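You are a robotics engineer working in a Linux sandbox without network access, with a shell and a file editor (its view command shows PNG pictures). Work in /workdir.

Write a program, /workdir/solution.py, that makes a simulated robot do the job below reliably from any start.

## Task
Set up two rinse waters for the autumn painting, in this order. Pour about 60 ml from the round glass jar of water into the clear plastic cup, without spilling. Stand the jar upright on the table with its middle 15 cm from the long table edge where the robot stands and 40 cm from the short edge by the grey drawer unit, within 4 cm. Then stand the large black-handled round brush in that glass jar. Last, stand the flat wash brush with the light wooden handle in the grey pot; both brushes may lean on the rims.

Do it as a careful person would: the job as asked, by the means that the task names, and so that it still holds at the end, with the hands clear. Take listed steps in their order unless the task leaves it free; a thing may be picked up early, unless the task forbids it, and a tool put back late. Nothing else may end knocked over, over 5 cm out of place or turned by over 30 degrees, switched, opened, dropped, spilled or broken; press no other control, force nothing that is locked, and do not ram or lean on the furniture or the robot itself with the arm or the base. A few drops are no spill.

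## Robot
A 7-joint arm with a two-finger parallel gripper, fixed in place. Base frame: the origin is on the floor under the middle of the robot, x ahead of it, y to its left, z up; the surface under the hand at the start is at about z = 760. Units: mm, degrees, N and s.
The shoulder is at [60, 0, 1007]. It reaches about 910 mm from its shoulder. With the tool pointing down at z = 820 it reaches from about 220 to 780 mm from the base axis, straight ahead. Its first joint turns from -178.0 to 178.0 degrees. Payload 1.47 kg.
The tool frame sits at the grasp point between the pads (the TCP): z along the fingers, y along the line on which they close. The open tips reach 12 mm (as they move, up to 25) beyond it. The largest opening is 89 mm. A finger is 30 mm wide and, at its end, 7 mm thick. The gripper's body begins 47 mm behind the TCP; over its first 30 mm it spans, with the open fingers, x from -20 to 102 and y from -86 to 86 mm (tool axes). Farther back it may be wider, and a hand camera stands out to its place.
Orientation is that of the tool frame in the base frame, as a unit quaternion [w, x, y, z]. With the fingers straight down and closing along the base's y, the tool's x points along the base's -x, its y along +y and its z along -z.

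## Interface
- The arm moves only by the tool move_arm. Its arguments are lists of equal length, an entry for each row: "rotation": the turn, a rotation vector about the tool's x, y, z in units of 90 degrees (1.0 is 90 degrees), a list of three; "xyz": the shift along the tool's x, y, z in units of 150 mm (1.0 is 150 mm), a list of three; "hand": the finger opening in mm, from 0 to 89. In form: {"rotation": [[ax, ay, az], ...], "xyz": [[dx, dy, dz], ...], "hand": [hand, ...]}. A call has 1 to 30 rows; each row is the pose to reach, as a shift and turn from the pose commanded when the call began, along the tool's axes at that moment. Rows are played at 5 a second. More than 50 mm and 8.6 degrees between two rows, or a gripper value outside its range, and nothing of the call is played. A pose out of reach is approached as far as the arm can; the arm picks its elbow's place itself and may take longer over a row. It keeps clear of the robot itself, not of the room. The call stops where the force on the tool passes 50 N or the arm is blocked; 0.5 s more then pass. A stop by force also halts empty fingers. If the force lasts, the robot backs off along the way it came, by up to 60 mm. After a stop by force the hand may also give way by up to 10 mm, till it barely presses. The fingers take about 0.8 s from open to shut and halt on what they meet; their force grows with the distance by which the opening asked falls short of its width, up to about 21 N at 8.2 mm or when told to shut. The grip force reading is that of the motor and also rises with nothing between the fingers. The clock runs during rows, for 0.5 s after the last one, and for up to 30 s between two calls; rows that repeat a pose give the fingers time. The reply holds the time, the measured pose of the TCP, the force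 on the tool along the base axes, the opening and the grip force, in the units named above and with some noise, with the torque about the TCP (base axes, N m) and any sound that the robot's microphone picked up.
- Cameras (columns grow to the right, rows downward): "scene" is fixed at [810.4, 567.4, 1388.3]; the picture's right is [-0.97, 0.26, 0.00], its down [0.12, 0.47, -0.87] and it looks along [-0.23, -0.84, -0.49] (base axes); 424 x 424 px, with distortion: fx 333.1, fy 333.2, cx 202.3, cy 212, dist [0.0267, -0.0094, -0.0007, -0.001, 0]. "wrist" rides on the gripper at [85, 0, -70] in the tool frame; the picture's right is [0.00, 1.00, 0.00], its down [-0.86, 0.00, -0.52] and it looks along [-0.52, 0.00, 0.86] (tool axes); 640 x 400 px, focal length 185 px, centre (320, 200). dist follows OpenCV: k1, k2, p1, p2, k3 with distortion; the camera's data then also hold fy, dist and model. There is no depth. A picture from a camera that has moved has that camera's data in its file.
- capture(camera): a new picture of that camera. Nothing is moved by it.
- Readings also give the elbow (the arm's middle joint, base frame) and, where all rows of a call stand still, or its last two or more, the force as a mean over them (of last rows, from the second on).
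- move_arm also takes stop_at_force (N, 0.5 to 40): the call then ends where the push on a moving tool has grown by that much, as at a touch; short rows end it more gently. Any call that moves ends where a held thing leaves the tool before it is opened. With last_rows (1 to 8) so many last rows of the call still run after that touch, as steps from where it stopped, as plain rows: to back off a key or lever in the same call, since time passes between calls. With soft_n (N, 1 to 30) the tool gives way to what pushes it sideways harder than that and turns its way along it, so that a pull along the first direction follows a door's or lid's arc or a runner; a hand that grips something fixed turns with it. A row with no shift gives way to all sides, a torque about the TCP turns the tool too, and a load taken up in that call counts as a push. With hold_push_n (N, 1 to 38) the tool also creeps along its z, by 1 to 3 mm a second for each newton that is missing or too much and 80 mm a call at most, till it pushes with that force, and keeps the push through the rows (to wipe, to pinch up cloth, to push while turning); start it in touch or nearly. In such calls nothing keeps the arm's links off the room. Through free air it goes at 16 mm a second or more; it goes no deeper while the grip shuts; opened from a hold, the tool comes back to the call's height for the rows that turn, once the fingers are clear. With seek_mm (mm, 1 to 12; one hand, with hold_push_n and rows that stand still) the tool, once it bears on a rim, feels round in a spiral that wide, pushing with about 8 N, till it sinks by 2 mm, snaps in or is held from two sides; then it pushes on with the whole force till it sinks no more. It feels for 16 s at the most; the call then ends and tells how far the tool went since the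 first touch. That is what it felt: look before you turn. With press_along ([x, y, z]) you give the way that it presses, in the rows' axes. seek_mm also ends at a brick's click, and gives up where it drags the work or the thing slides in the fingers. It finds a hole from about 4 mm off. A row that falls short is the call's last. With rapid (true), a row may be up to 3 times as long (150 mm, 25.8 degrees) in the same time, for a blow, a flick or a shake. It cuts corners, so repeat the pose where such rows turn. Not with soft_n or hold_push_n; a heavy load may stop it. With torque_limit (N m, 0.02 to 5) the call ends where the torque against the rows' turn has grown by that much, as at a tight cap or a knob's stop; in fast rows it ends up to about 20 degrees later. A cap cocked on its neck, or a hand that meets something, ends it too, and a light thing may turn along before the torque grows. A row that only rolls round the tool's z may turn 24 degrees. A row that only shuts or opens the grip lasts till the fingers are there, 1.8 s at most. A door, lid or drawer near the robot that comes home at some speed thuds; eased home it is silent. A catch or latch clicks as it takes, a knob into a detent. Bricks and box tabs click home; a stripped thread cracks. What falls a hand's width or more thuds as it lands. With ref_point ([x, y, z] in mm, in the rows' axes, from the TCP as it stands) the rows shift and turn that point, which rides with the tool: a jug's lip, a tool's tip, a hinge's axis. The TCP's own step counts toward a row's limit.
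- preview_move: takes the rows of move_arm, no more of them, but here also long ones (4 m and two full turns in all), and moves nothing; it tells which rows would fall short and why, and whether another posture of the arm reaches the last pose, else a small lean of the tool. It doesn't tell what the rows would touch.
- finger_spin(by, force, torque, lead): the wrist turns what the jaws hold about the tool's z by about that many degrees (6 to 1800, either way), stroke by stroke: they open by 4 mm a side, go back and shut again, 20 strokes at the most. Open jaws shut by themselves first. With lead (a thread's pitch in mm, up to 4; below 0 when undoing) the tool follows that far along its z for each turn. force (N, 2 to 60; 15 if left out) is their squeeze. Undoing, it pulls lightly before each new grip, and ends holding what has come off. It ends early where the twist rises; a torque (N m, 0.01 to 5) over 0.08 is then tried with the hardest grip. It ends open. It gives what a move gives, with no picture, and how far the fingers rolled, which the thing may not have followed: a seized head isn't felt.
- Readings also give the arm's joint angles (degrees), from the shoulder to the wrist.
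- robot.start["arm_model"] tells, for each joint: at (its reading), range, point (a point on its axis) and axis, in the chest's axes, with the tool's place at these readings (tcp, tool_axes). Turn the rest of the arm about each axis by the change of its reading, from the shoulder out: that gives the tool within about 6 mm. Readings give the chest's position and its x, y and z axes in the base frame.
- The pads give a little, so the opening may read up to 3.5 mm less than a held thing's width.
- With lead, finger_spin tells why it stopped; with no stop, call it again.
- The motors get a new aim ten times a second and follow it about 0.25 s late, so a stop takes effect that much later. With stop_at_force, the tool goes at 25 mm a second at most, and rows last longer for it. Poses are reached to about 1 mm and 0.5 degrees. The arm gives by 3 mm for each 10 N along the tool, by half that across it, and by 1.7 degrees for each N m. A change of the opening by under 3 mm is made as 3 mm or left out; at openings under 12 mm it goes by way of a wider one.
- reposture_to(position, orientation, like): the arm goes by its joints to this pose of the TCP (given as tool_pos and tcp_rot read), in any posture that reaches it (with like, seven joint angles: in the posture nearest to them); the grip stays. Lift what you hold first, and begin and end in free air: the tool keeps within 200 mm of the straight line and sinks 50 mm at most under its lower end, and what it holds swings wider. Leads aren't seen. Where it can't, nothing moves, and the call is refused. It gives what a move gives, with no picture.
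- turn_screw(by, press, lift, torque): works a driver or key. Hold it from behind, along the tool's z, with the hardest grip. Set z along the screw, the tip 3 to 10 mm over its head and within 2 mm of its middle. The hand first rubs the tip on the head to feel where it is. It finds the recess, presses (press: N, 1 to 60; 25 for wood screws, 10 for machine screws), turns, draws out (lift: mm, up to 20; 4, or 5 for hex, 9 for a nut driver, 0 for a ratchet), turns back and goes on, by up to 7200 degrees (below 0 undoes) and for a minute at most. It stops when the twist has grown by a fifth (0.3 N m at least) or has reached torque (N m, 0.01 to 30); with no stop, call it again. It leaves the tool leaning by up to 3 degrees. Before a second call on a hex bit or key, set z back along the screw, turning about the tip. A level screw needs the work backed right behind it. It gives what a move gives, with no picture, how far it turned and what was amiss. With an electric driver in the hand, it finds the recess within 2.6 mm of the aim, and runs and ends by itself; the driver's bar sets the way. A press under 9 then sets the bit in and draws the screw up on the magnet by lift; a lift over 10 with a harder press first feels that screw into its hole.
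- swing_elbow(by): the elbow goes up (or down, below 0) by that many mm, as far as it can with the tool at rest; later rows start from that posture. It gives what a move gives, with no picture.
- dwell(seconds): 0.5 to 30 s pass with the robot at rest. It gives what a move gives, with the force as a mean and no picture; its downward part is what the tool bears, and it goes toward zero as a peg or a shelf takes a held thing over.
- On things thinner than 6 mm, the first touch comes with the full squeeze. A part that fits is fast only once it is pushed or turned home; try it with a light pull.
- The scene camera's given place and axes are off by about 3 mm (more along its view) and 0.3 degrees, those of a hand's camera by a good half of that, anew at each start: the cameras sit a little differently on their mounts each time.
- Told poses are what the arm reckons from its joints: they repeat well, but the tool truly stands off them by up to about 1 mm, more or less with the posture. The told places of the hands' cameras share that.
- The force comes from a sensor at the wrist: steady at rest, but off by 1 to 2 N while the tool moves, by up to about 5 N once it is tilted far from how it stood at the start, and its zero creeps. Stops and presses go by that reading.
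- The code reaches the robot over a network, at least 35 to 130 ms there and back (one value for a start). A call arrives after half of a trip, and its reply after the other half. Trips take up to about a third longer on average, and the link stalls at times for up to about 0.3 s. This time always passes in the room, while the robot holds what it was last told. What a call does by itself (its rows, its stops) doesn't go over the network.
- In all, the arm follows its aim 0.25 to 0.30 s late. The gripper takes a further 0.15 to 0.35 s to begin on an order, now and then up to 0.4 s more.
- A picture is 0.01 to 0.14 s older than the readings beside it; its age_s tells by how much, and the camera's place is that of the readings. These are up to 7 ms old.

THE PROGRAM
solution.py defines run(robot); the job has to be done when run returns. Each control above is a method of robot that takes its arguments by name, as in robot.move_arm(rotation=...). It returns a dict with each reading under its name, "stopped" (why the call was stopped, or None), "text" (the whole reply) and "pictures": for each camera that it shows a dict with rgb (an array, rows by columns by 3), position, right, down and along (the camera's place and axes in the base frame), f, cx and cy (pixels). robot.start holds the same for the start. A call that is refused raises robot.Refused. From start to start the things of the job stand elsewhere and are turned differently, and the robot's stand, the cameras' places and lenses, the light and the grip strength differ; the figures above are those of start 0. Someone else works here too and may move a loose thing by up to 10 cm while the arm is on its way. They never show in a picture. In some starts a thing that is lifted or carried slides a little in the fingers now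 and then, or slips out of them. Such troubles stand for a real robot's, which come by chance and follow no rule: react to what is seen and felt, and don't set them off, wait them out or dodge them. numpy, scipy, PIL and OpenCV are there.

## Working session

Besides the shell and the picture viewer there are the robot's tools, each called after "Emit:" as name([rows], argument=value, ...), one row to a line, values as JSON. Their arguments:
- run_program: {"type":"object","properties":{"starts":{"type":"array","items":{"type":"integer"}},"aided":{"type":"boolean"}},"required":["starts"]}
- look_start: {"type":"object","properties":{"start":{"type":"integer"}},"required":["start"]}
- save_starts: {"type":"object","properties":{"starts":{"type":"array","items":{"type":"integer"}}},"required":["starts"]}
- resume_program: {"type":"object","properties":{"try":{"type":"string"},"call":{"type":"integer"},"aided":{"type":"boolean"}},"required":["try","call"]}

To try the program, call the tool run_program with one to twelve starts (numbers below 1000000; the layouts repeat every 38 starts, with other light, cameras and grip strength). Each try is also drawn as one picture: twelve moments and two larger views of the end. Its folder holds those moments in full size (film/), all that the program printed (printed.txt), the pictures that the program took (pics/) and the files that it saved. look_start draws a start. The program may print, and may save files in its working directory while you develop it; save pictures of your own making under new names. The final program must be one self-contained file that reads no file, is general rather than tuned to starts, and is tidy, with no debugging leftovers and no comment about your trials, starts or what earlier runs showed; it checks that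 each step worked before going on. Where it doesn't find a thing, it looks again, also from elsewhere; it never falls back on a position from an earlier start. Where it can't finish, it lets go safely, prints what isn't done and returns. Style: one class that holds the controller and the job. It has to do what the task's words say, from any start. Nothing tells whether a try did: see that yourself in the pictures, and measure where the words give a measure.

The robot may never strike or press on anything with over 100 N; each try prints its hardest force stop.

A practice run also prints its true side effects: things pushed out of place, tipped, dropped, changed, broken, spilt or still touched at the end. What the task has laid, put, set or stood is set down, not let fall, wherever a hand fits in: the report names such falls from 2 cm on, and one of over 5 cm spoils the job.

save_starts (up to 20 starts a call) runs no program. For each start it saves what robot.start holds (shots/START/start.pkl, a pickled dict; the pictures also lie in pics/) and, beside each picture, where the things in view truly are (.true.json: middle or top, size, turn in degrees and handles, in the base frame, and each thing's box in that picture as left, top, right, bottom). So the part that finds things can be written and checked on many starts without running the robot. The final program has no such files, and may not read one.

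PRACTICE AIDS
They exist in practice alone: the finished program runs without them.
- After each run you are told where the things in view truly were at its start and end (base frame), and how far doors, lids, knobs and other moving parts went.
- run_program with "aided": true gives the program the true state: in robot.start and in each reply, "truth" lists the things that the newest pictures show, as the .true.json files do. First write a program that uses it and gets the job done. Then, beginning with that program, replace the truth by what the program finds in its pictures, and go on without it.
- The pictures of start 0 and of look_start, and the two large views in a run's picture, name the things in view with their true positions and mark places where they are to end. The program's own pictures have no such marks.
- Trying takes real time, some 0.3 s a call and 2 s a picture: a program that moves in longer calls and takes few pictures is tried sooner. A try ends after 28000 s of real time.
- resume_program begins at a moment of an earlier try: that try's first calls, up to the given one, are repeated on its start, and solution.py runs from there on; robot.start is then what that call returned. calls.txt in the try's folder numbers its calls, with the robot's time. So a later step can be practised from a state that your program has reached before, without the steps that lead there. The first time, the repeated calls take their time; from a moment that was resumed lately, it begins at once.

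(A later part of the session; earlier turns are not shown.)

```bash
cd /workdir; cmp dev/main.py solution.py && cmp solution.py runs/029_start11400/solution.py && echo identical; python3 -c "
print([38*(3300+701*i)+l for i,l in enumerate([3,8,12,17,21,22,24,25,27,28,30,32,34,35,37,31,6,19,22,13,34,0,11,7])])"
```

```text
identical
[125403, 152046, 178688, 205331, 231973, 258612, 285252, 311891, 338531, 365170, 391810, 418450, 445090, 471729, 498369, 525001, 551614, 578265, 604906, 631535, 658194, 684798, 711447, 738081]
```

Emit:
run_program(starts=[125403,152046,178688,205331,231973,258612,285252,311891,338531,365170,391810,418450])

```text
start 125403: the program ran to its end; ended at 237 s after 111 calls; force stops 0; side effects: none; picture: runs/031_start125403/film.png
truly, at the start (base frame, mm): glass water jar middle [757.0, -146.0, 808.0], turned 5.0 degrees; clear plastic cup middle [297.0, 130.0, 808.0], turned 9.0 degrees; painting table front top [325.0, 230.0, 760.0], turned -90.0 degrees; large round brush middle [517.0, 75.0, 766.0], turned 82.0 degrees; flat wash brush middle [580.0, -500.0, 766.0], turned 86.0 degrees; grey brush pot middle [237.0, -423.0, 820.0], turned 3.0 degrees; colour swatch panel middle [520.0, -290.0, 762.0], turned -93.0 degrees
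truly, at the end (base frame, mm): glass water jar middle [342.0, -261.0, 808.0], turned 44.0 degrees; clear plastic cup middle [297.0, 130.0, 808.0], turned 9.0 degrees; painting table front top [325.0, 230.0, 760.0], turned -90.0 degrees; large round brush middle [315.0, -277.0, 866.0], turned 29.0 degrees; flat wash brush middle [218.0, -430.0, 854.0], turned -165.0 degrees; grey brush pot middle [237.0, -423.0, 820.0], turned 3.0 degrees
truly, parts that move: easel frame turns from 33 (shut) to 60 (open) degrees: 33.2 at the start, 33.2 to 33.2 on the way, 33.2 at the end; water spray bottle trigger turns from 0 (shut) to 20 (open) degrees: -0 at the start, -0 to -0 on the way, -0 at the end; dial turns from 0 (shut) to 355 (open) degrees: 0 at the start, 0 to 0 on the way, 0 at the end
Done, with about 61 ml in the cup.

start 152046: the program ran to its end; ended at 213 s after 117 calls; force stops 0; side effects: none; picture: runs/031_start152046/film.png
truly, at the start (base frame, mm): glass water jar middle [893.0, -27.0, 808.0], turned -162.0 degrees; clear plastic cup middle [414.0, 295.0, 808.0], turned -34.0 degrees; painting table front top [325.0, 380.0, 760.0], turned -90.0 degrees; large round brush middle [517.0, 225.0, 766.0], turned 82.0 degrees; flat wash brush middle [580.0, -350.0, 766.0], turned 86.0 degrees; grey brush pot middle [317.0, -384.0, 820.0], turned 169.0 degrees
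truly, at the end (base frame, mm): glass water jar middle [337.0, -109.0, 808.0], turned 68.0 degrees; clear plastic cup middle [414.0, 295.0, 808.0], turned -34.0 degrees; painting table front top [325.0, 380.0, 760.0], turned -90.0 degrees; large round brush middle [314.0, -130.0, 865.0], turned 45.0 degrees; flat wash brush middle [333.0, -371.0, 854.0], turned 45.0 degrees; grey brush pot middle [317.0, -384.0, 820.0], turned 169.0 degrees; rigger brush middle [490.0, -350.0, 763.0], turned 88.0 degrees
truly, parts that move: easel frame turns from 33 (shut) to 60 (open) degrees: 33.2 at the start, 33.2 to 33.2 on the way, 33.2 at the end; easel top clamp slides from 0 (shut) to 85 (open) mm: -0 at the start, -0 to -0 on the way, -0 at the end; water spray bottle trigger turns from 0 (shut) to 20 (open) degrees: -0 at the start, -0 to -0 on the way, -0 at the end; dial turns from 0 (shut) to 355 (open) degrees: 0 at the start, 0 to 0 on the way, 0 at the end
Setback: the round brush is not where it was
Done, with about 60 ml in the cup.

start 178688: the program ran to its end; ended at 229 s after 121 calls; force stops 0; side effects: none; picture: runs/031_start178688/film.png
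truly, at the start (base frame, mm): glass water jar middle [779.0, -261.0, 808.0], turned -57.0 degrees; clear plastic cup middle [244.0, -142.0, 808.0], turned -15.0 degrees; painting table front top [325.0, 130.0, 760.0], turned -90.0 degrees; large round brush middle [517.0, -25.0, 766.0], turned 82.0 degrees; flat wash brush middle [580.0, -600.0, 766.0], turned 86.0 degrees; grey brush pot middle [241.0, -529.0, 820.0], turned -160.0 degrees
truly, at the end (base frame, mm): glass water jar middle [341.0, -362.0, 808.0], turned -143.0 degrees; clear plastic cup middle [244.0, -142.0, 808.0], turned -15.0 degrees; painting table front top [325.0, 130.0, 760.0], turned -90.0 degrees; large round brush middle [310.0, -369.0, 865.0], turned 15.0 degrees; flat wash brush middle [262.0, -530.0, 854.0], turned -1.0 degrees; grey brush pot middle [241.0, -529.0, 820.0], turned -160.0 degrees
truly, parts that move: water spray bottle trigger turns from 0 (shut) to 20 (open) degrees: -0 at the start, -0 to -0 on the way, -0 at the end; easel frame turns from 33 (shut) to 60 (open) degrees: 33.2 at the start, 33.2 to 33.2 on the way, 33.2 at the end; easel top clamp slides from 0 (shut) to 85 (open) mm: -0 at the start, -0 to -0 on the way, -0 at the end; dial turns from 0 (shut) to 355 (open) degrees: 0 at the start, 0 to 0 on the way, 0 at the end
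Setback: the arm took another posture than planned
Setback: the round brush is not where it was
Done, with about 60 ml in the cup.

start 205331: the program ran to its end; ended at 221 s after 109 calls; force stops 0; side effects: none; picture: runs/031_start205331/film.png
truly, at the start (base frame, mm): glass water jar middle [949.0, -8.0, 808.0], turned -118.0 degrees; clear plastic cup middle [397.0, 128.0, 808.0], turned 129.0 degrees; painting table front top [325.0, 480.0, 760.0], turned -90.0 degrees; large round brush middle [517.0, 325.0, 766.0], turned 82.0 degrees; flat wash brush middle [442.0, -309.0, 766.0], turned -90.0 degrees; grey brush pot middle [356.0, -257.0, 820.0], turned 107.0 degrees
truly, at the end (base frame, mm): glass water jar middle [339.0, -10.0, 808.0], turned -32.0 degrees; clear plastic cup middle [397.0, 128.0, 808.0], turned 129.0 degrees; painting table front top [325.0, 480.0, 760.0], turned -90.0 degrees; large round brush middle [317.0, -32.0, 865.0], turned 44.0 degrees; flat wash brush middle [340.0, -271.0, 854.0], turned -134.0 degrees; grey brush pot middle [355.0, -257.0, 820.0], turned 107.0 degrees; rigger brush middle [490.0, -250.0, 763.0], turned 88.0 degrees; fine round brush middle [535.0, -250.0, 763.0], turned 93.0 degrees
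truly, parts that move: water spray bottle trigger turns from 0 (shut) to 20 (open) degrees: -0 at the start, -0 to -0 on the way, -0 at the end; dial turns from 0 (shut) to 355 (open) degrees: 0 at the start, 0 to 0 on the way, 0 at the end; easel frame turns from 33 (shut) to 60 (open) degrees: 33.2 at the start, 33.2 to 33.2 on the way, 33.2 at the end; easel prop turns from 0 (shut) to -30 (open) degrees: 0.2 at the start, 0.2 to 0.2 on the way, 0.2 at the end
Done, with about 60 ml in the cup.

start 231973: the program ran to its end; ended at 214 s after 105 calls; force stops 0; side effects: none; picture: runs/031_start231973/film.png
truly, at the start (base frame, mm): glass water jar middle [746.0, -211.0, 808.0], turned -21.0 degrees; clear plastic cup middle [392.0, -125.0, 808.0], turned -127.0 degrees; painting table front top [325.0, 180.0, 760.0], turned -90.0 degrees; large round brush middle [517.0, 25.0, 766.0], turned 82.0 degrees; flat wash brush middle [580.0, -550.0, 766.0], turned 86.0 degrees; grey brush pot middle [333.0, -539.0, 820.0], turned 106.0 degrees; autumn painting middle [648.0, 297.0, 898.0], turned -90.0 degrees; easel frame middle [654.0, 284.0, 887.0], turned to 33.2 degrees (shut 33.0, open 60.0); mixing tray middle [682.0, -3.0, 771.0], turned -91.0 degrees; paint palette middle [688.0, -6.0, 771.0], turned -91.0 degrees
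truly, at the end (base frame, mm): glass water jar middle [339.0, -310.0, 808.0], turned -172.0 degrees; clear plastic cup middle [392.0, -125.0, 808.0], turned -127.0 degrees; painting table front top [325.0, 180.0, 760.0], turned -90.0 degrees; large round brush middle [316.0, -332.0, 866.0], turned 44.0 degrees; flat wash brush middle [353.0, -535.0, 854.0], turned 16.0 degrees; grey brush pot middle [333.0, -539.0, 820.0], turned 105.0 degrees; rigger brush middle [490.0, -550.0, 763.0], turned 88.0 degrees
truly, parts that move: easel frame turns from 33 (shut) to 60 (open) degrees: 33.2 at the start, 33.2 to 33.2 on the way, 33.2 at the end; water spray bottle trigger turns from 0 (shut) to 20 (open) degrees: -0 at the start, -0 to -0 on the way, -0 at the end; easel top clamp slides from 0 (shut) to 85 (open) mm: -0 at the start, -0 to -0 on the way, -0 at the end; easel prop turns from 0 (shut) to -30 (open) degrees: 0.2 at the start, 0.2 to 0.2 on the way, 0.2 at the end; dial turns from 0 (shut) to 355 (open) degrees: 0 at the start, 0 to 0 on the way, 0 at the end
Done, with about 61 ml in the cup.

start 258612: the program ran to its end; ended at 236 s after 117 calls; force stops 0; side effects: none; picture: runs/031_start258612/film.png
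truly, at the start (base frame, mm): glass water jar middle [887.0, -157.0, 808.0], turned 130.0 degrees; clear plastic cup middle [341.0, 143.0, 808.0], turned 109.0 degrees; painting table front top [325.0, 230.0, 760.0], turned -90.0 degrees; large round brush middle [517.0, 75.0, 766.0], turned 82.0 degrees; flat wash brush middle [581.0, -538.0, 766.0], turned -81.0 degrees; grey brush pot middle [342.0, -580.0, 820.0], turned -105.0 degrees
truly, at the end (base frame, mm): glass water jar middle [340.0, -260.0, 808.0], turned -144.0 degrees; clear plastic cup middle [341.0, 143.0, 808.0], turned 109.0 degrees; painting table front top [325.0, 230.0, 760.0], turned -90.0 degrees; large round brush middle [316.0, -281.0, 866.0], turned 44.0 degrees; flat wash brush middle [366.0, -581.0, 857.0], turned 179.0 degrees; grey brush pot middle [342.0, -580.0, 820.0], turned -105.0 degrees; rigger brush middle [490.0, -500.0, 763.0], turned 88.0 degrees; fine round brush middle [535.0, -500.0, 763.0], turned 93.0 degrees
truly, parts that move: dial turns from 0 (shut) to 355 (open) degrees: 0 at the start, 0 to 0 on the way, 0 at the end; easel frame turns from 33 (shut) to 60 (open) degrees: 33.2 at the start, 33.2 to 33.2 on the way, 33.2 at the end; water spray bottle trigger turns from 0 (shut) to 20 (open) degrees: -0 at the start, -0 to -0 on the way, -0 at the end
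Setback: the round brush is not where it was
Done, with about 61 ml in the cup.

start 285252: the program ran to its end; ended at 207 s after 104 calls; force stops 0; side effects: none; picture: runs/031_start285252/film.png
truly, at the start (base frame, mm): glass water jar middle [709.0, -230.0, 808.0], turned 55.0 degrees; clear plastic cup middle [382.0, -65.0, 808.0], turned 13.0 degrees; painting table front top [325.0, 180.0, 760.0], turned -90.0 degrees; large round brush middle [517.0, 25.0, 766.0], turned 82.0 degrees; flat wash brush middle [580.0, -550.0, 766.0], turned 86.0 degrees; grey brush pot middle [343.0, -570.0, 820.0], turned -148.0 degrees; colour swatch panel middle [520.0, -340.0, 762.0], turned -93.0 degrees
truly, at the end (base frame, mm): glass water jar middle [344.0, -305.0, 808.0], turned -28.0 degrees; clear plastic cup middle [382.0, -65.0, 808.0], turned 13.0 degrees; painting table front top [325.0, 180.0, 760.0], turned -90.0 degrees; large round brush middle [323.0, -329.0, 865.0], turned 45.0 degrees; flat wash brush middle [363.0, -571.0, 854.0], turned 1.0 degrees; grey brush pot middle [343.0, -570.0, 820.0], turned -148.0 degrees; rigger brush middle [490.0, -550.0, 763.0], turned 88.0 degrees; fine round brush middle [535.0, -550.0, 763.0], turned 93.0 degrees
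truly, parts that move: water spray bottle trigger turns from 0 (shut) to 20 (open) degrees: -0 at the start, -0 to -0 on the way, -0 at the end; easel frame turns from 33 (shut) to 60 (open) degrees: 33.2 at the start, 33.2 to 33.2 on the way, 33.2 at the end; dial turns from 0 (shut) to 355 (open) degrees: 0 at the start, 0 to 0 on the way, 0 at the end
Done, with about 59 ml in the cup.

start 311891: the program ran to its end; ended at 248 s after 127 calls; force stops 0; side effects: none; picture: runs/031_start311891/film.png
truly, at the start (base frame, mm): glass water jar middle [935.0, -128.0, 808.0], turned 81.0 degrees; clear plastic cup middle [295.0, 150.0, 808.0], turned -172.0 degrees; painting table front top [325.0, 230.0, 760.0], turned -90.0 degrees; large round brush middle [517.0, 75.0, 766.0], turned 82.0 degrees; flat wash brush middle [443.0, -403.0, 766.0], turned 95.0 degrees; grey brush pot middle [269.0, -555.0, 820.0], turned 6.0 degrees
truly, at the end (base frame, mm): glass water jar middle [345.0, -254.0, 808.0], turned 150.0 degrees; clear plastic cup middle [295.0, 150.0, 808.0], turned -172.0 degrees; painting table front top [325.0, 230.0, 760.0], turned -90.0 degrees; large round brush middle [323.0, -276.0, 865.0], turned 46.0 degrees; flat wash brush middle [251.0, -571.0, 854.0], turned -135.0 degrees; grey brush pot middle [267.0, -559.0, 820.0], turned 3.0 degrees
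truly, parts that move: easel frame turns from 33 (shut) to 60 (open) degrees: 33.2 at the start, 33.2 to 33.2 on the way, 33.2 at the end; water spray bottle trigger turns from 0 (shut) to 20 (open) degrees: -0 at the start, -0 to -0 on the way, -0 at the end; easel top clamp slides from 0 (shut) to 85 (open) mm: -0 at the start, -0 to -0 on the way, -0 at the end
Setback: the flat brush left the fingers
Done, with about 59 ml in the cup.

start 338531: the program ran to its end; ended at 214 s after 116 calls; force stops 0; side effects: none; picture: runs/031_start338531/film.png
truly, at the start (base frame, mm): glass water jar middle [785.0, -19.0, 808.0], turned 37.0 degrees; clear plastic cup middle [337.0, 218.0, 808.0], turned 9.0 degrees; painting table front top [325.0, 380.0, 760.0], turned -90.0 degrees; large round brush middle [517.0, 225.0, 766.0], turned 82.0 degrees; flat wash brush middle [532.0, -499.0, 766.0], turned -179.0 degrees; grey brush pot middle [289.0, -404.0, 820.0], turned -101.0 degrees
truly, at the end (base frame, mm): glass water jar middle [338.0, -83.0, 808.0], turned 132.0 degrees; clear plastic cup middle [337.0, 218.0, 808.0], turned 9.0 degrees; painting table front top [325.0, 380.0, 760.0], turned -90.0 degrees; large round brush middle [321.0, -109.0, 866.0], turned 60.0 degrees; flat wash brush middle [271.0, -413.0, 854.0], turned -150.0 degrees; grey brush pot middle [289.0, -404.0, 820.0], turned -101.0 degrees
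truly, parts that move: water spray bottle trigger turns from 0 (shut) to 20 (open) degrees: -0 at the start, -0 to -0 on the way, -0 at the end; dial turns from 0 (shut) to 355 (open) degrees: 0 at the start, 0 to 0 on the way, 0 at the end; easel frame turns from 33 (shut) to 60 (open) degrees: 33.2 at the start, 33.2 to 33.2 on the way, 33.2 at the end; top studio unit drawer slides from 0 (shut) to 475 (open) mm: 0 at the start, 0 to 0 on the way, 0 at the end
Setback: no clear way was found
Setback: no clear way was found
Done, with about 60 ml in the cup.

start 365170: the program ran to its end; ended at 239 s after 126 calls; force stops 0; side effects: none; picture: runs/031_start365170/film.png
truly, at the start (base frame, mm): glass water jar middle [946.0, 29.0, 808.0], turned 159.0 degrees; clear plastic cup middle [330.0, 44.0, 808.0], turned 61.0 degrees; painting table front top [325.0, 380.0, 760.0], turned -90.0 degrees; large round brush middle [517.0, 225.0, 766.0], turned 82.0 degrees; flat wash brush middle [580.0, -350.0, 766.0], turned 86.0 degrees; grey brush pot middle [267.0, -281.0, 820.0], turned -16.0 degrees
truly, at the end (base frame, mm): glass water jar middle [340.0, -110.0, 808.0], turned -77.0 degrees; clear plastic cup middle [330.0, 44.0, 808.0], turned 61.0 degrees; painting table front top [325.0, 380.0, 760.0], turned -90.0 degrees; large round brush middle [319.0, -134.0, 865.0], turned 46.0 degrees; flat wash brush middle [246.0, -283.0, 854.0], turned -164.0 degrees; grey brush pot middle [267.0, -281.0, 820.0], turned -16.0 degrees
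truly, parts that move: water spray bottle trigger turns from 0 (shut) to 20 (open) degrees: -0 at the start, -0 to -0 on the way, -0 at the end; easel frame turns from 33 (shut) to 60 (open) degrees: 33.2 at the start, 33.2 to 33.2 on the way, 33.2 at the end; dial turns from 0 (shut) to 355 (open) degrees: 0 at the start, 0 to 0 on the way, 0 at the end
Setback: the flat brush left the fingers
Done, with about 59 ml in the cup.

start 391810: the program ran to its end; ended at 230 s after 111 calls; force stops 0; side effects: none; picture: runs/031_start391810/film.png
truly, at the start (base frame, mm): glass water jar middle [958.0, -54.0, 808.0], turned -94.0 degrees; clear plastic cup middle [284.0, -84.0, 808.0], turned 61.0 degrees; painting table front top [325.0, 280.0, 760.0], turned -90.0 degrees; large round brush middle [517.0, 125.0, 766.0], turned 82.0 degrees; flat wash brush middle [580.0, -450.0, 766.0], turned 86.0 degrees; grey brush pot middle [346.0, -462.0, 820.0], turned -27.0 degrees; colour swatch panel middle [520.0, -240.0, 762.0], turned -93.0 degrees
truly, at the end (base frame, mm): glass water jar middle [337.0, -211.0, 808.0], turned -44.0 degrees; clear plastic cup middle [284.0, -84.0, 808.0], turned 61.0 degrees; painting table front top [325.0, 280.0, 760.0], turned -90.0 degrees; large round brush middle [310.0, -227.0, 865.0], turned 29.0 degrees; flat wash brush middle [368.0, -458.0, 854.0], turned 15.0 degrees; grey brush pot middle [348.0, -461.0, 820.0], turned -27.0 degrees; rigger brush middle [490.0, -450.0, 763.0], turned 88.0 degrees; fine round brush middle [535.0, -450.0, 763.0], turned 93.0 degrees
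truly, parts that move: water spray bottle trigger turns from 0 (shut) to 20 (open) degrees: -0 at the start, -0 to -0 on the way, -0 at the end; easel frame turns from 33 (shut) to 60 (open) degrees: 33.2 at the start, 33.2 to 33.2 on the way, 33.2 at the end; easel top clamp slides from 0 (shut) to 85 (open) mm: -0 at the start, -0 to -0 on the way, -0 at the end; easel prop turns from 0 (shut) to -30 (open) degrees: 0.2 at the start, 0.2 to 0.2 on the way, 0.2 at the end; dial turns from 0 (shut) to 355 (open) degrees: 0 at the start, 0 to 0 on the way, 0 at the end
Done, with about 62 ml in the cup.

start 418450: the program ran to its end; ended at 187 s after 106 calls; force stops 0; side effects: none; picture: runs/031_start418450/film.png
truly, at the start (base frame, mm): glass water jar middle [905.0, -211.0, 808.0], turned -142.0 degrees; clear plastic cup middle [398.0, -139.0, 808.0], turned -83.0 degrees; painting table front top [325.0, 180.0, 760.0], turned -90.0 degrees; large round brush middle [517.0, 25.0, 766.0], turned 82.0 degrees; flat wash brush middle [580.0, -550.0, 766.0], turned 86.0 degrees; grey brush pot middle [404.0, -581.0, 820.0], turned 170.0 degrees
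truly, at the end (base frame, mm): glass water jar middle [342.0, -313.0, 808.0], turned -115.0 degrees; clear plastic cup middle [398.0, -139.0, 808.0], turned -83.0 degrees; painting table front top [325.0, 180.0, 760.0], turned -90.0 degrees; large round brush middle [319.0, -334.0, 865.0], turned 45.0 degrees; flat wash brush middle [425.0, -582.0, 854.0], turned 1.0 degrees; grey brush pot middle [405.0, -581.0, 820.0], turned 170.0 degrees; rigger brush middle [490.0, -550.0, 763.0], turned 88.0 degrees; fine round brush middle [535.0, -550.0, 763.0], turned 93.0 degrees; water spray bottle trigger middle [709.0, -601.0, 940.0], turned to -0.0 degrees (shut 0.0, open 20.0); colour swatch panel middle [520.0, -340.0, 762.0], turned -93.0 degrees
truly, parts that move: water spray bottle trigger turns from 0 (shut) to 20 (open) degrees: -0 at the start, -0 to -0 on the way, -0 at the end; easel frame turns from 33 (shut) to 60 (open) degrees: 33.2 at the start, 33.2 to 33.2 on the way, 33.2 at the end; dial turns from 0 (shut) to 355 (open) degrees: 0 at the start, 0 to 0 on the way, 0 at the end
Done, with about 62 ml in the cup.
```

```bash
cd /workdir; cmp dev/main.py solution.py && echo same; ls runs | tail -15; ls runs/031_start338531; cat runs/031_start338531/printed.txt
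```

```text
same
030_start48379
030_start888967
030_start960580
031_start125403
031_start152046
031_start178688
031_start205331
031_start231973
031_start258612
031_start285252
031_start311891
031_start338531
031_start365170
031_start391810
031_start418450
calls.txt
film
film.png
pics
printed.txt
solution.py
Setback: no clear way was found
Setback: no clear way was found
Done, with about 60 ml in the cup.
```

```bash
cd /workdir; sed -n 1,420p solution.py
```

```text
"""Sets up two rinse waters: pours from the jar into the cup, parks the jar, stands two brushes.

Everything is found with the hand camera, by fitting known outlines to its pictures. Moves are
tried on a model of the arm and the room before they are made. A step that does not work out
raises a RuntimeError and is then tried anew. Units: mm, degrees, ml.
"""
import cv2
import numpy as np
from scipy import optimize
from scipy.spatial.transform import Rotation

TABLE = 760.0                 # height of the table top
PARK = (150.0, 398.0)         # the jar's place, from the long and the short table edge
DOSE = 60.0                   # to be poured
FIRST_DOSE = 35.0             # the first pour aims low; the rest is topped up by sight
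LEAST_POUR = 10.0             # a smaller top-up is no more than a trickle
OPEN, NARROW, SHUT = 89.0, 20.0, 0.0
UP = np.array([0.0, 0.0, 1.0])
AIR = TABLE + 300.0           # from this height on the hand is clear of what stands on the table
CARRY = TABLE + 235.0         # the height of the jar's rim on its way
SIDES = range(-150, 151, 15)  # headings from which the jar may be brought
UNFIT = 1000.0                # the cost of a route that can't be taken

# Vessels: height, outer radius at the rim, and the jar's outer radius over its height.
JAR_H, JAR_R = 96.0, 35.0
CUP_H, CUP_R = 96.0, 40.0
POT_H, POT_R = 120.0, 50.0
JAR_WALL = ([0, 4, 10, 20, 33, 55, 70, 83, 96], [29, 34, 38.5, 42, 43.5, 42.2, 40.3, 38, 35])
BULK = {"jar": (41, TABLE + JAR_H), "cup": (CUP_R, TABLE + CUP_H), "pot": (POT_R, TABLE + POT_H)}
LIP_AHEAD = -6.0              # the lip's place past the cup's middle: the stream carries forward
POUR_LAG = 3.7                # a brief pour needs this much more tilt than a standing one
RUN_ON = 0.22                 # repeated at the same tilt, a brief pour gives this share again
TOP_UP_RATE = 4.4             # and this much more for each further degree

# Brushes: where handle, ferrule and bristles end (from the butt), the grip's distance from the end
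# that goes into the vessel, the fingers' opening, and the hand's least lean that clears the vessel.
BRUSHES = {"round brush": {"vessel": "jar", "bristles down": True, "parts": (158, 202, 235),
                           "grip": 172, "opening": 17, "lean": 0},
           "flat brush": {"vessel": "pot", "bristles down": False, "parts": (142, 184, 210),
                          "grip": 160, "opening": 21, "lean": 5}}
HANDLE = ([0, 0.79, 1], [2.4, 5.95, 4.7])     # a handle's half width along its length
# How a brush leans in a vessel: the floor's height, the foot's distance from the middle, the lean.
SEATS = {"jar": (9.0, 22.0, 27.5), "pot": (13.0, 34.0, 33.0)}

# Table places are given from the corner by the drawer unit: across the table, along it.
SEARCH = {"jar": [(660, 560), (680, 740), (640, 380), (330, 560), (170, 400)],
          "cup": [(150, 650), (200, 800), (200, 480), (450, 560)],
          "pot": [(170, 200), (220, 350), (400, 200)],
          "round brush": [(300, 700), (220, 520), (480, 660), (220, 850), (220, 250)],
          "flat brush": [(330, 170), (200, 300), (460, 260), (200, 100), (220, 560)]}
# Keep-out boxes of the room: (from, to) across the table, along it and in height.
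ROOM = np.array([
    (0, 950, 0, 1900, 0, 760), (345, 660, 595, 805, 0, 780),              # table, palette
    (465, 720, 165, 290, 0, 803), (620, 700, 40, 125, 0, 825),            # sponge and tape, timer
    (485, 575, 15, 135, 0, 985), (780, 950, 20, 300, 0, 1045),            # spray bottle, paper roll
    (335, 950, -900, -33, 0, 906), (935, 1100, -900, 1900, 0, 2500),      # drawer unit, wall
    (315, 665, 850, 1110, 0, 808), (690, 950, 1100, 1900, 0, 900),        # easel foot, things behind it
    (325, 390, 838, 1265, 0, 850), (390, 450, 846, 1265, 0, 892),         # ledge, sloping drawing board
    (450, 510, 846, 1265, 0, 931), (510, 570, 846, 1265, 865, 968),
    (570, 622, 846, 1265, 915, 996), (500, 740, 925, 1050, 0, 1060)], float)
DISHES = ((500, 355, 45, 803), (620, 355, 45, 803))              # table place, radius, top
COLUMNS = ((60, 0, 68, 1070), (-121, 159, 35, 2000))             # the robot's foot and pole, base frame
# Balls round the upper arm: the part of the way to the elbow, the offset along the shoulder's axis, the radius.
UPPER_ARM = ((0, 0, 90), (0.35, 0, 90), (0, 55, 72), (0.25, 55, 72))

# The hand in the tool frame: balls that cover it (x, y, z, radius), its camera, and the
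# outline of a fully open finger as that camera sees it.
HAND = np.array([
    (0, 0, -250, 46), (0, 0, -205, 42), (0, 0, -165, 42), (0, -42, -168, 14),
    (0, 20, -125, 38), (0, -20, -125, 38), (0, 24, -92, 33), (0, -24, -92, 33),
    (0, 30, -62, 25), (0, -30, -62, 25), (-42, 0, -110, 22), (-42, 0, -90, 22),
    (90, 0, -80, 20), (58, 0, -105, 10)], float)
CAMERA = np.array([85.0, 0.0, -70.0])
FINGER = np.array([(14.2, 53.5, -23.7), (14.2, 52, 11.8), (14.2, 45, 11.5), (-14, 44.4, 11.2), (-15.7, 45, -24.5)])


# -------------------------------------------------------------------- poses

def pose(place=(0, 0, 0), yaw=0.0, tilt=0.0, roll=0.0):
    """A 4 x 4 pose whose z axis is tilted from the vertical toward the heading yaw."""
    out = np.eye(4)
    out[:3, :3] = Rotation.from_euler("ZYZ", [yaw, tilt, roll], degrees=True).as_matrix()
    out[:3, 3] = place
    return out


def pointing(place, yaw, pitch):
    """The tool pointing pitch degrees below the heading yaw, with its camera on top."""
    return pose(place, yaw, 90 + pitch, 180)


def shifted(start, by):
    out = np.array(start)
    out[..., :3, 3] += by
    return out


def backed(tool, by):
    return shifted(tool, -by * tool[:3, 2])


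def placed(frame, points):
    return np.asarray(points) @ frame[:3, :3].T + frame[:3, 3]


def between(a, b, parts):
    """Poses on the straight way from a to b (single or stacked), at the given fractions."""
    parts = np.asarray(parts, float)
    turn = Rotation.from_matrix((np.swapaxes(a[..., :3, :3], -1, -2) @ b[..., :3, :3]).reshape(-1, 3, 3))
    steps = turn.as_rotvec().reshape(a.shape[:-2] + (1, 3)) * parts[:, None]
    out = np.repeat(a[..., None, :, :], len(parts), -3)
    out[..., :3, :3] = out[..., :3, :3] @ Rotation.from_rotvec(steps.reshape(-1, 3)).as_matrix().reshape(
        steps.shape + (3,))
    out[..., :3, 3] += (b - a)[..., None, :3, 3] * parts[:, None]
    return out


def apart(a, b):
    """Distance and angle between two poses."""
    angle = Rotation.from_matrix(a[:3, :3].T @ b[:3, :3]).magnitude()
    return np.linalg.norm(a[:3, 3] - b[:3, 3]), np.degrees(angle)


def heading(vector):
    return np.degrees(np.arctan2(vector[1], vector[0]))


def level(yaw):
    yaw = np.radians(yaw)
    return np.stack([np.cos(yaw), np.sin(yaw), 0 * yaw], -1)


def at(xy, z):
    xy = np.asarray(xy, float)
    return np.stack(np.broadcast_arrays(xy[..., 0], xy[..., 1], z), -1)


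def wrapped(angle):
    return (angle + 180.0) % 360.0 - 180.0


# -------------------------------------------------------------------- vessels and water

def jar_bore(height):
    return np.interp(height, *JAR_WALL) - np.interp(height, (30, JAR_H), (2.2, 3.3))


def cup_bore(height):
    return 26.0 + 0.11 * height


def volume(bore, floor, height):
    return np.pi * np.mean(bore(np.linspace(floor, height, 60)) ** 2) * (height - floor) / 1000


def height_in_jar(amount):
    heights = np.arange(4.0, JAR_H, 2)
    return np.interp(amount, [volume(jar_bore, 4, height) for height in heights], heights)


def tilt_that_keeps(amount):
    """The jar's tilt at which that much water stays in it."""
    h, tilts = np.arange(4.5, JAR_H), np.arange(89.0, 10, -1)
    edge = jar_bore(JAR_H) - (JAR_H - h) / np.tan(np.radians(tilts))[:, None]
    x = np.clip(edge / jar_bore(h), -1, 1)
    kept = np.sum(jar_bore(h) ** 2 * (np.arccos(x) - x * np.sqrt(1 - x * x)), 1) / 1000
    return np.interp(amount, kept, tilts)


def lip_height(tilt, ahead, clear=13.0):
    """How far over the cup's rim the jar's lip must be for the jar's wall to clear that rim."""
    h = np.linspace(0, JAR_H, 49)
    out, down = np.interp(h, *JAR_WALL) - JAR_R, JAR_H - h
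    sin, cos = np.sin(np.radians(tilt)), np.cos(np.radians(tilt))
    inside = out * cos - down * sin + ahead + CUP_R + 2
    room = np.sqrt(np.maximum(clear ** 2 - np.minimum(inside, 0) ** 2, 0))
    return np.max((out * sin + down * cos + room)[inside > -clear])


# -------------------------------------------------------------------- pictures
# A curve is an array (..., 2, points, 3): its points, and points a little further along it.

def ring(radius, height, count=40):
    angle = np.linspace(0, 360, count, endpoint=False) + [[0], [0.5]]
    return np.asarray(radius)[..., None, None, None] * level(angle) + np.asarray(height)[..., None, None, None] * UP


def polyline(corners, count=10):
    corners = np.asarray(corners, float)
    parts = (np.arange(count) + 1.0) / (count + 1) + [[0], [0.001]]
    return (corners[:-1, None] + parts[:, None, :, None] * np.diff(corners, axis=0)[:, None]).reshape(2, -1, 3)


def project(picture, points):
    rays = (points - picture["position"]) @ np.transpose([picture["right"], picture["down"], picture["along"]])
    centre = picture["cx"] - 0.5, picture["cy"] - 0.5
    return rays[..., :2] / np.maximum(rays[..., 2:], 0.01) * picture["f"] + centre


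def sample(image, pixels):
    """The image's values at the pixel places; zero outside it."""
    flat = np.clip(pixels.reshape(-1, 2), -10, 5000).astype(np.float32)
    rows = np.resize(flat, (len(flat) // 1024 + 1, 1024, 2))
    values = cv2.remap(image, rows, None, cv2.INTER_LINEAR).reshape(-1, *image.shape[2:])
    return values[:len(flat)].reshape(pixels.shape[:-1] + image.shape[2:])


def beside(picture, curve, aside=0.0):
    """Pixel places that many mm to the right of a curve, and its normals there."""
    pixels = project(picture, curve)
    normal = (pixels[..., 1, :, ::-1] - pixels[..., 0, :, ::-1]) * (-1, 1)
    normal /= np.linalg.norm(normal, axis=-1, keepdims=True) + 1e-9
    depth = np.maximum((curve[..., 0, :, :] - picture["position"]) @ picture["along"], 1.0)
    return pixels[..., 0, :, :] + normal * (aside * picture["f"] / depth)[..., None], normal


def outline(picture, curve, aside=0.0):
    """How well the picture's edges follow a curve, 1 at best."""
    pixels, normal = beside(picture, curve, aside)
    seen, (x, y) = sample(picture["edges"], pixels), np.moveaxis(normal, -1, 0)
    return np.mean(seen[..., 0] * (x * x - y * y) + 2 * seen[..., 1] * x * y, -1)


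def contrast(picture, curve, channel, reach=0.8, aside=0.0):
    """How much brighter it is right of a curve than left of it, reach pixels away; 1 at best."""
    pixels, normal = beside(picture, curve, aside)
    sides = np.array([pixels + reach * normal, pixels - reach * normal])
    right, left = sample(picture["colour"], sides)[..., channel]
    return np.mean(np.tanh((right - left) / 0.35) * (sample(picture["clear"], sides).min(0) > 0.99), -1)


def develop(picture, covers):
    """Adds log colours, edge directions and the part that the covers (convex bodies) leave clear."""
    clear = np.ones(picture["rgb"].shape[:2], np.float32)
    for cover in covers:
        cv2.fillConvexPoly(clear, cv2.convexHull(project(picture, cover).round().astype(np.int32)), 0)
    colour = cv2.GaussianBlur(np.log(picture["rgb"].astype(np.float32) + 15), (0, 0), 0.7)
    dy, dx = np.gradient(colour, axis=(0, 1))
    power = np.sum(dx * dx + dy * dy, 2)
    scale = 0.6 * power + 1.2 * cv2.GaussianBlur(power, (0, 0), 2.0) + 12 * np.percentile(power, 30) + 1e-5
    edges = np.dstack([np.sum(dx * dx - dy * dy, 2), np.sum(2 * dx * dy, 2)]) / scale[..., None]
    edges = cv2.GaussianBlur(edges.astype(np.float32), (0, 0), 0.6)
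    return {**picture, "clear": clear, "colour": colour, "all edges": edges, "edges": edges * clear[..., None]}


def unmasked(picture):
    return {**picture, "clear": np.ones_like(picture["clear"]), "edges": picture["all edges"]}


def grid(*axes):
    return np.stack(np.meshgrid(*axes, indexing="ij"), -1).reshape(-1, len(axes))


def best_fit(score, candidates, step):
    """The best fit near the most promising candidates, searched in steps of that size; also its score."""
    offsets = grid(*[(-1, 0, 1)] * len(step)) * step
    for _ in range(3):
        values = np.concatenate([score(candidates[k:k + 2000]) for k in range(0, len(candidates), 2000)])
        leaders = candidates[np.argsort(-values)[:16]]
        candidates = np.unique(np.round(leaders[:, None] + offsets, 3).reshape(-1, len(step)), axis=0)
    found = optimize.minimize(lambda x: -score(x[None])[0], leaders[0], method="Nelder-Mead", options={
        "initial_simplex": leaders[0] + np.vstack([np.zeros(len(step)), np.diag(step) / 2]),
        "xatol": 0.03, "fatol": 1.0})
    return found.x, -found.fun


def vessel_tint(picture, name, spots):
    """How far the colours at the spots are from those of that vessel; 0 where they agree."""
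    radius, height, (darkest, lightest), blue = {"jar": (24, 22, (-0.55, -0.05), 0.045),
                                                 "cup": (20, 8, (-0.75, 0.0), 0.015),
                                                 "pot": (34, POT_H, (-3.0, -0.8), 0.02)}[name]
    pixels = project(picture, at(spots, TABLE)[:, None] + ring(radius, height, 11)[0])
    tones = sample(picture["colour"], pixels) - picture["white"]
    light = tones.mean(-1)
    hue = np.hypot(tones[..., 2] - tones[..., 0] - blue, 2 * (tones[..., 1] - light))
    glare = (light > 0.1) & (name != "pot")
    wrong = 2 * np.maximum(hue - 0.06, 0) + np.abs(light - np.clip(light, darkest, lightest)) * ~glare
    return np.median(wrong * (sample(picture["clear"], pixels) > 0.99), 1)


def vessel_score(picture, name, spots):
    """How much the picture looks like that vessel standing at each of the spots."""
    feet = at(spots, TABLE)[:, None, None]
    if name == "jar":
        rim, levels = feet + ring(33.7, JAR_H - 1.4), np.arange(16.0, 62, 4)
        water = outline(picture, feet[:, None] + ring(jar_bore(levels), levels, 20)).max(1)
        dark_rim = 0.4 * contrast(picture, rim, 1, 1, 1.95) - 0.6 * contrast(picture, rim, 1, 1, -1.95)
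        fit = 0.25 * outline(picture, rim, 1.95) + 0.5 * dark_rim + 0.25 * water
    elif name == "cup":
        rim = feet + ring(CUP_R, CUP_H - 1)
        fit = 0.7 * outline(picture, rim) + 0.3 * outline(picture, feet + ring(28.5, 1))
    else:
        rim = feet + ring(POT_R - 1, POT_H - 1)
        fit = outline(picture, rim)
    shown = sample(picture["clear"], project(picture, rim[:, 0])).mean(1)
    return fit / np.maximum(shown, 0.7) - vessel_tint(picture, name, spots)


def brush_colour(picture, name):
    """An image that is 1 where the colour is that brush's, -1 where it is not, 0 where hidden."""
    red, green, blue = np.moveaxis(picture["colour"] - picture["white"], -1, 0)
    if name == "round brush":
        like = np.minimum((-green - 0.7) / 0.2, (0.3 - np.abs(red - blue)) / 0.08)
    else:
        like = np.minimum((green - blue - 0.14) / 0.06, (red - green - 0.08) / 0.06)
    return (np.tanh(like) * picture["clear"]).astype(np.float32)


def brush_score(picture, like, name, butts, ways):
    """How much the picture looks like that brush running from each butt along each way."""
    handle, ferrule, _ = BRUSHES[name]["parts"]
    shaft = np.linspace(4, handle - 3, 13)
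    total = weight = 0.0
    for along, aside, share in ((shaft, 0, 0.42), (shaft[::2], 10, -0.14), (shaft[::2], -10, -0.14),
                                (np.linspace(handle + 3, ferrule - 3, 5), 0, -0.15),
                                (np.array([-3, -7, -12]), 0, -0.07), (ferrule + np.array([4, 10, 16]), 0, 0.08)):
        curve = butts[:, None, None] + (along + [[0], [1]])[..., None] * ways[:, None, None]
        pixels = beside(picture, curve, aside)[0]
        total += share * sample(like, pixels).mean(-1)
        weight += abs(share) * sample(picture["clear"], pixels).mean(-1)
    return total / (0.55 * weight + 0.45)


class RinseWaters:
    """The arm's controller and the job."""

    def __init__(self, robot):
        self.robot = robot
        self.hand = OPEN
        self.note(robot.start)
        model = robot.start["arm_model"]
        chest = np.array(robot.start["chest position"])
        self.joint_zero = np.array(model["at"])
        self.joint_axis = np.array(model["axis"]) / np.linalg.norm(model["axis"], axis=1)[:, None]
        self.joint_point = np.array(model["point"]) + chest
        self.joint_range = np.array(model["range"])
        self.joint_range[3], self.joint_range[5] = (-15, 165), (-92, 140)    # short of folding onto itself
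        self.tool_zero = pose(np.array(model["tcp"]) + chest)
        self.tool_zero[:3, :3] = Rotation.from_matrix(np.transpose(model["tool_axes"])).as_matrix()
        self.random = np.random.default_rng(0)
        self.camera = CAMERA          # the hand camera's place in the tool frame
        self.corner = None            # pose of the table corner: x across the table, y along it
        self.place = {}               # where the vessels were last seen to stand
        self.lying = {}               # where the brushes were last seen, or a thing was lost
        self.load = None              # the name of what is in the hand
        self.held = None              # its pose in the tool frame
        self.gripped = None           # that pose when the jar was gripped
        self.first_gap = OPEN         # the fingers' opening at that moment
        self.butt_down = False        # which end of the held brush is to go down
        self.way_back = None          # the route on which the held brush was picked up
        self.in_jar = self.in_cup = 0.0
        self.last_pour = None         # the last pour's tilt, the cup's content before it, and the hold
        self.tries = 0                # failed tries at the present step

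    # ---------------------------------------------------------------- motion

    def note(self, reply):
        w, x, y, z = reply["tcp_rot"]
        self.tool = pose(reply["tool_pos"])
        self.tool[:3, :3] = Rotation.from_quat([x, y, z, w]).as_matrix()
        self.joints = np.array(reply["joint angles"])
        self.gap = reply["finger_gap"]
        self.stopped = reply.get("stopped")

    def play(self, rows, **options):
        """Plays tool poses as rows; returns why the arm stopped, or None."""
        for first in range(0, len(rows), 30):
            local = np.linalg.inv(self.tool) @ np.array(rows[first:first + 30])
            self.note(self.robot.move_arm(
                rotation=(Rotation.from_matrix(local[:, :3, :3]).as_rotvec() / (np.pi / 2)).tolist(),
                xyz=(local[:, :3, 3] / 150).tolist(), hand=[float(self.hand)] * len(local), **options))
            self.check_load()
            if self.stopped:
                break
        return self.stopped

    def check_load(self):
        if self.load and (self.gap < (60 if self.load == "jar" else 2.5) or "left the tool" in str(self.stopped)):
            name, self.load = self.load, None
            self.lying[name] = self.tool[:2, 3]
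            raise RuntimeError(f"the {name} left the fingers")

    def move(self, *stations, step=42.0, turn=7.5, smooth=False):
        """Goes through the stations in straight lines; smooth legs start and end gently."""
        rows, last = [], self.tool
        for number, station in enumerate(stations, 1):
            length, angle = apart(last, station)
            if length < 0.01 and angle < 0.01 and number < len(stations):
                continue
            count = int(np.ceil(max(length / step, angle / turn, 0.5) * (1.6 if smooth else 1)))
            parts = np.arange(1, count + 1) / count
            rows += list(between(last, station, (1 - np.cos(np.pi * parts)) / 2 if smooth else parts))
            last = station
            if smooth or number == len(stations):
                self.follow(rows)
                rows = []

    def follow(self, rows):
        if self.play(rows):
            raise RuntimeError(f"the arm stopped: {self.stopped}")
        length, angle = apart(self.tool, rows[-1])
        if length > 12 or angle > 4:
            raise RuntimeError("the arm fell short of its aim")

    def feel(self, target, force):
        """Creeps toward the target; tells whether something was touched on the way."""
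        count = int(apart(self.tool, target)[0] / 3) + 1
        return bool(self.play(between(self.tool, target, np.arange(1, count + 1) / count), stop_at_force=force))

    def grip(self, opening):
        self.hand = opening
        self.play([self.tool])

    def release(self, opening):
        self.load = None
        self.grip(opening)

    def take_posture(self, target, joints):
        x, y, z, w = Rotation.from_matrix(target[:3, :3]).as_quat()
        self.note(self.robot.reposture_to(position=target[:3, 3].tolist(), orientation=[w, x, y, z],
```

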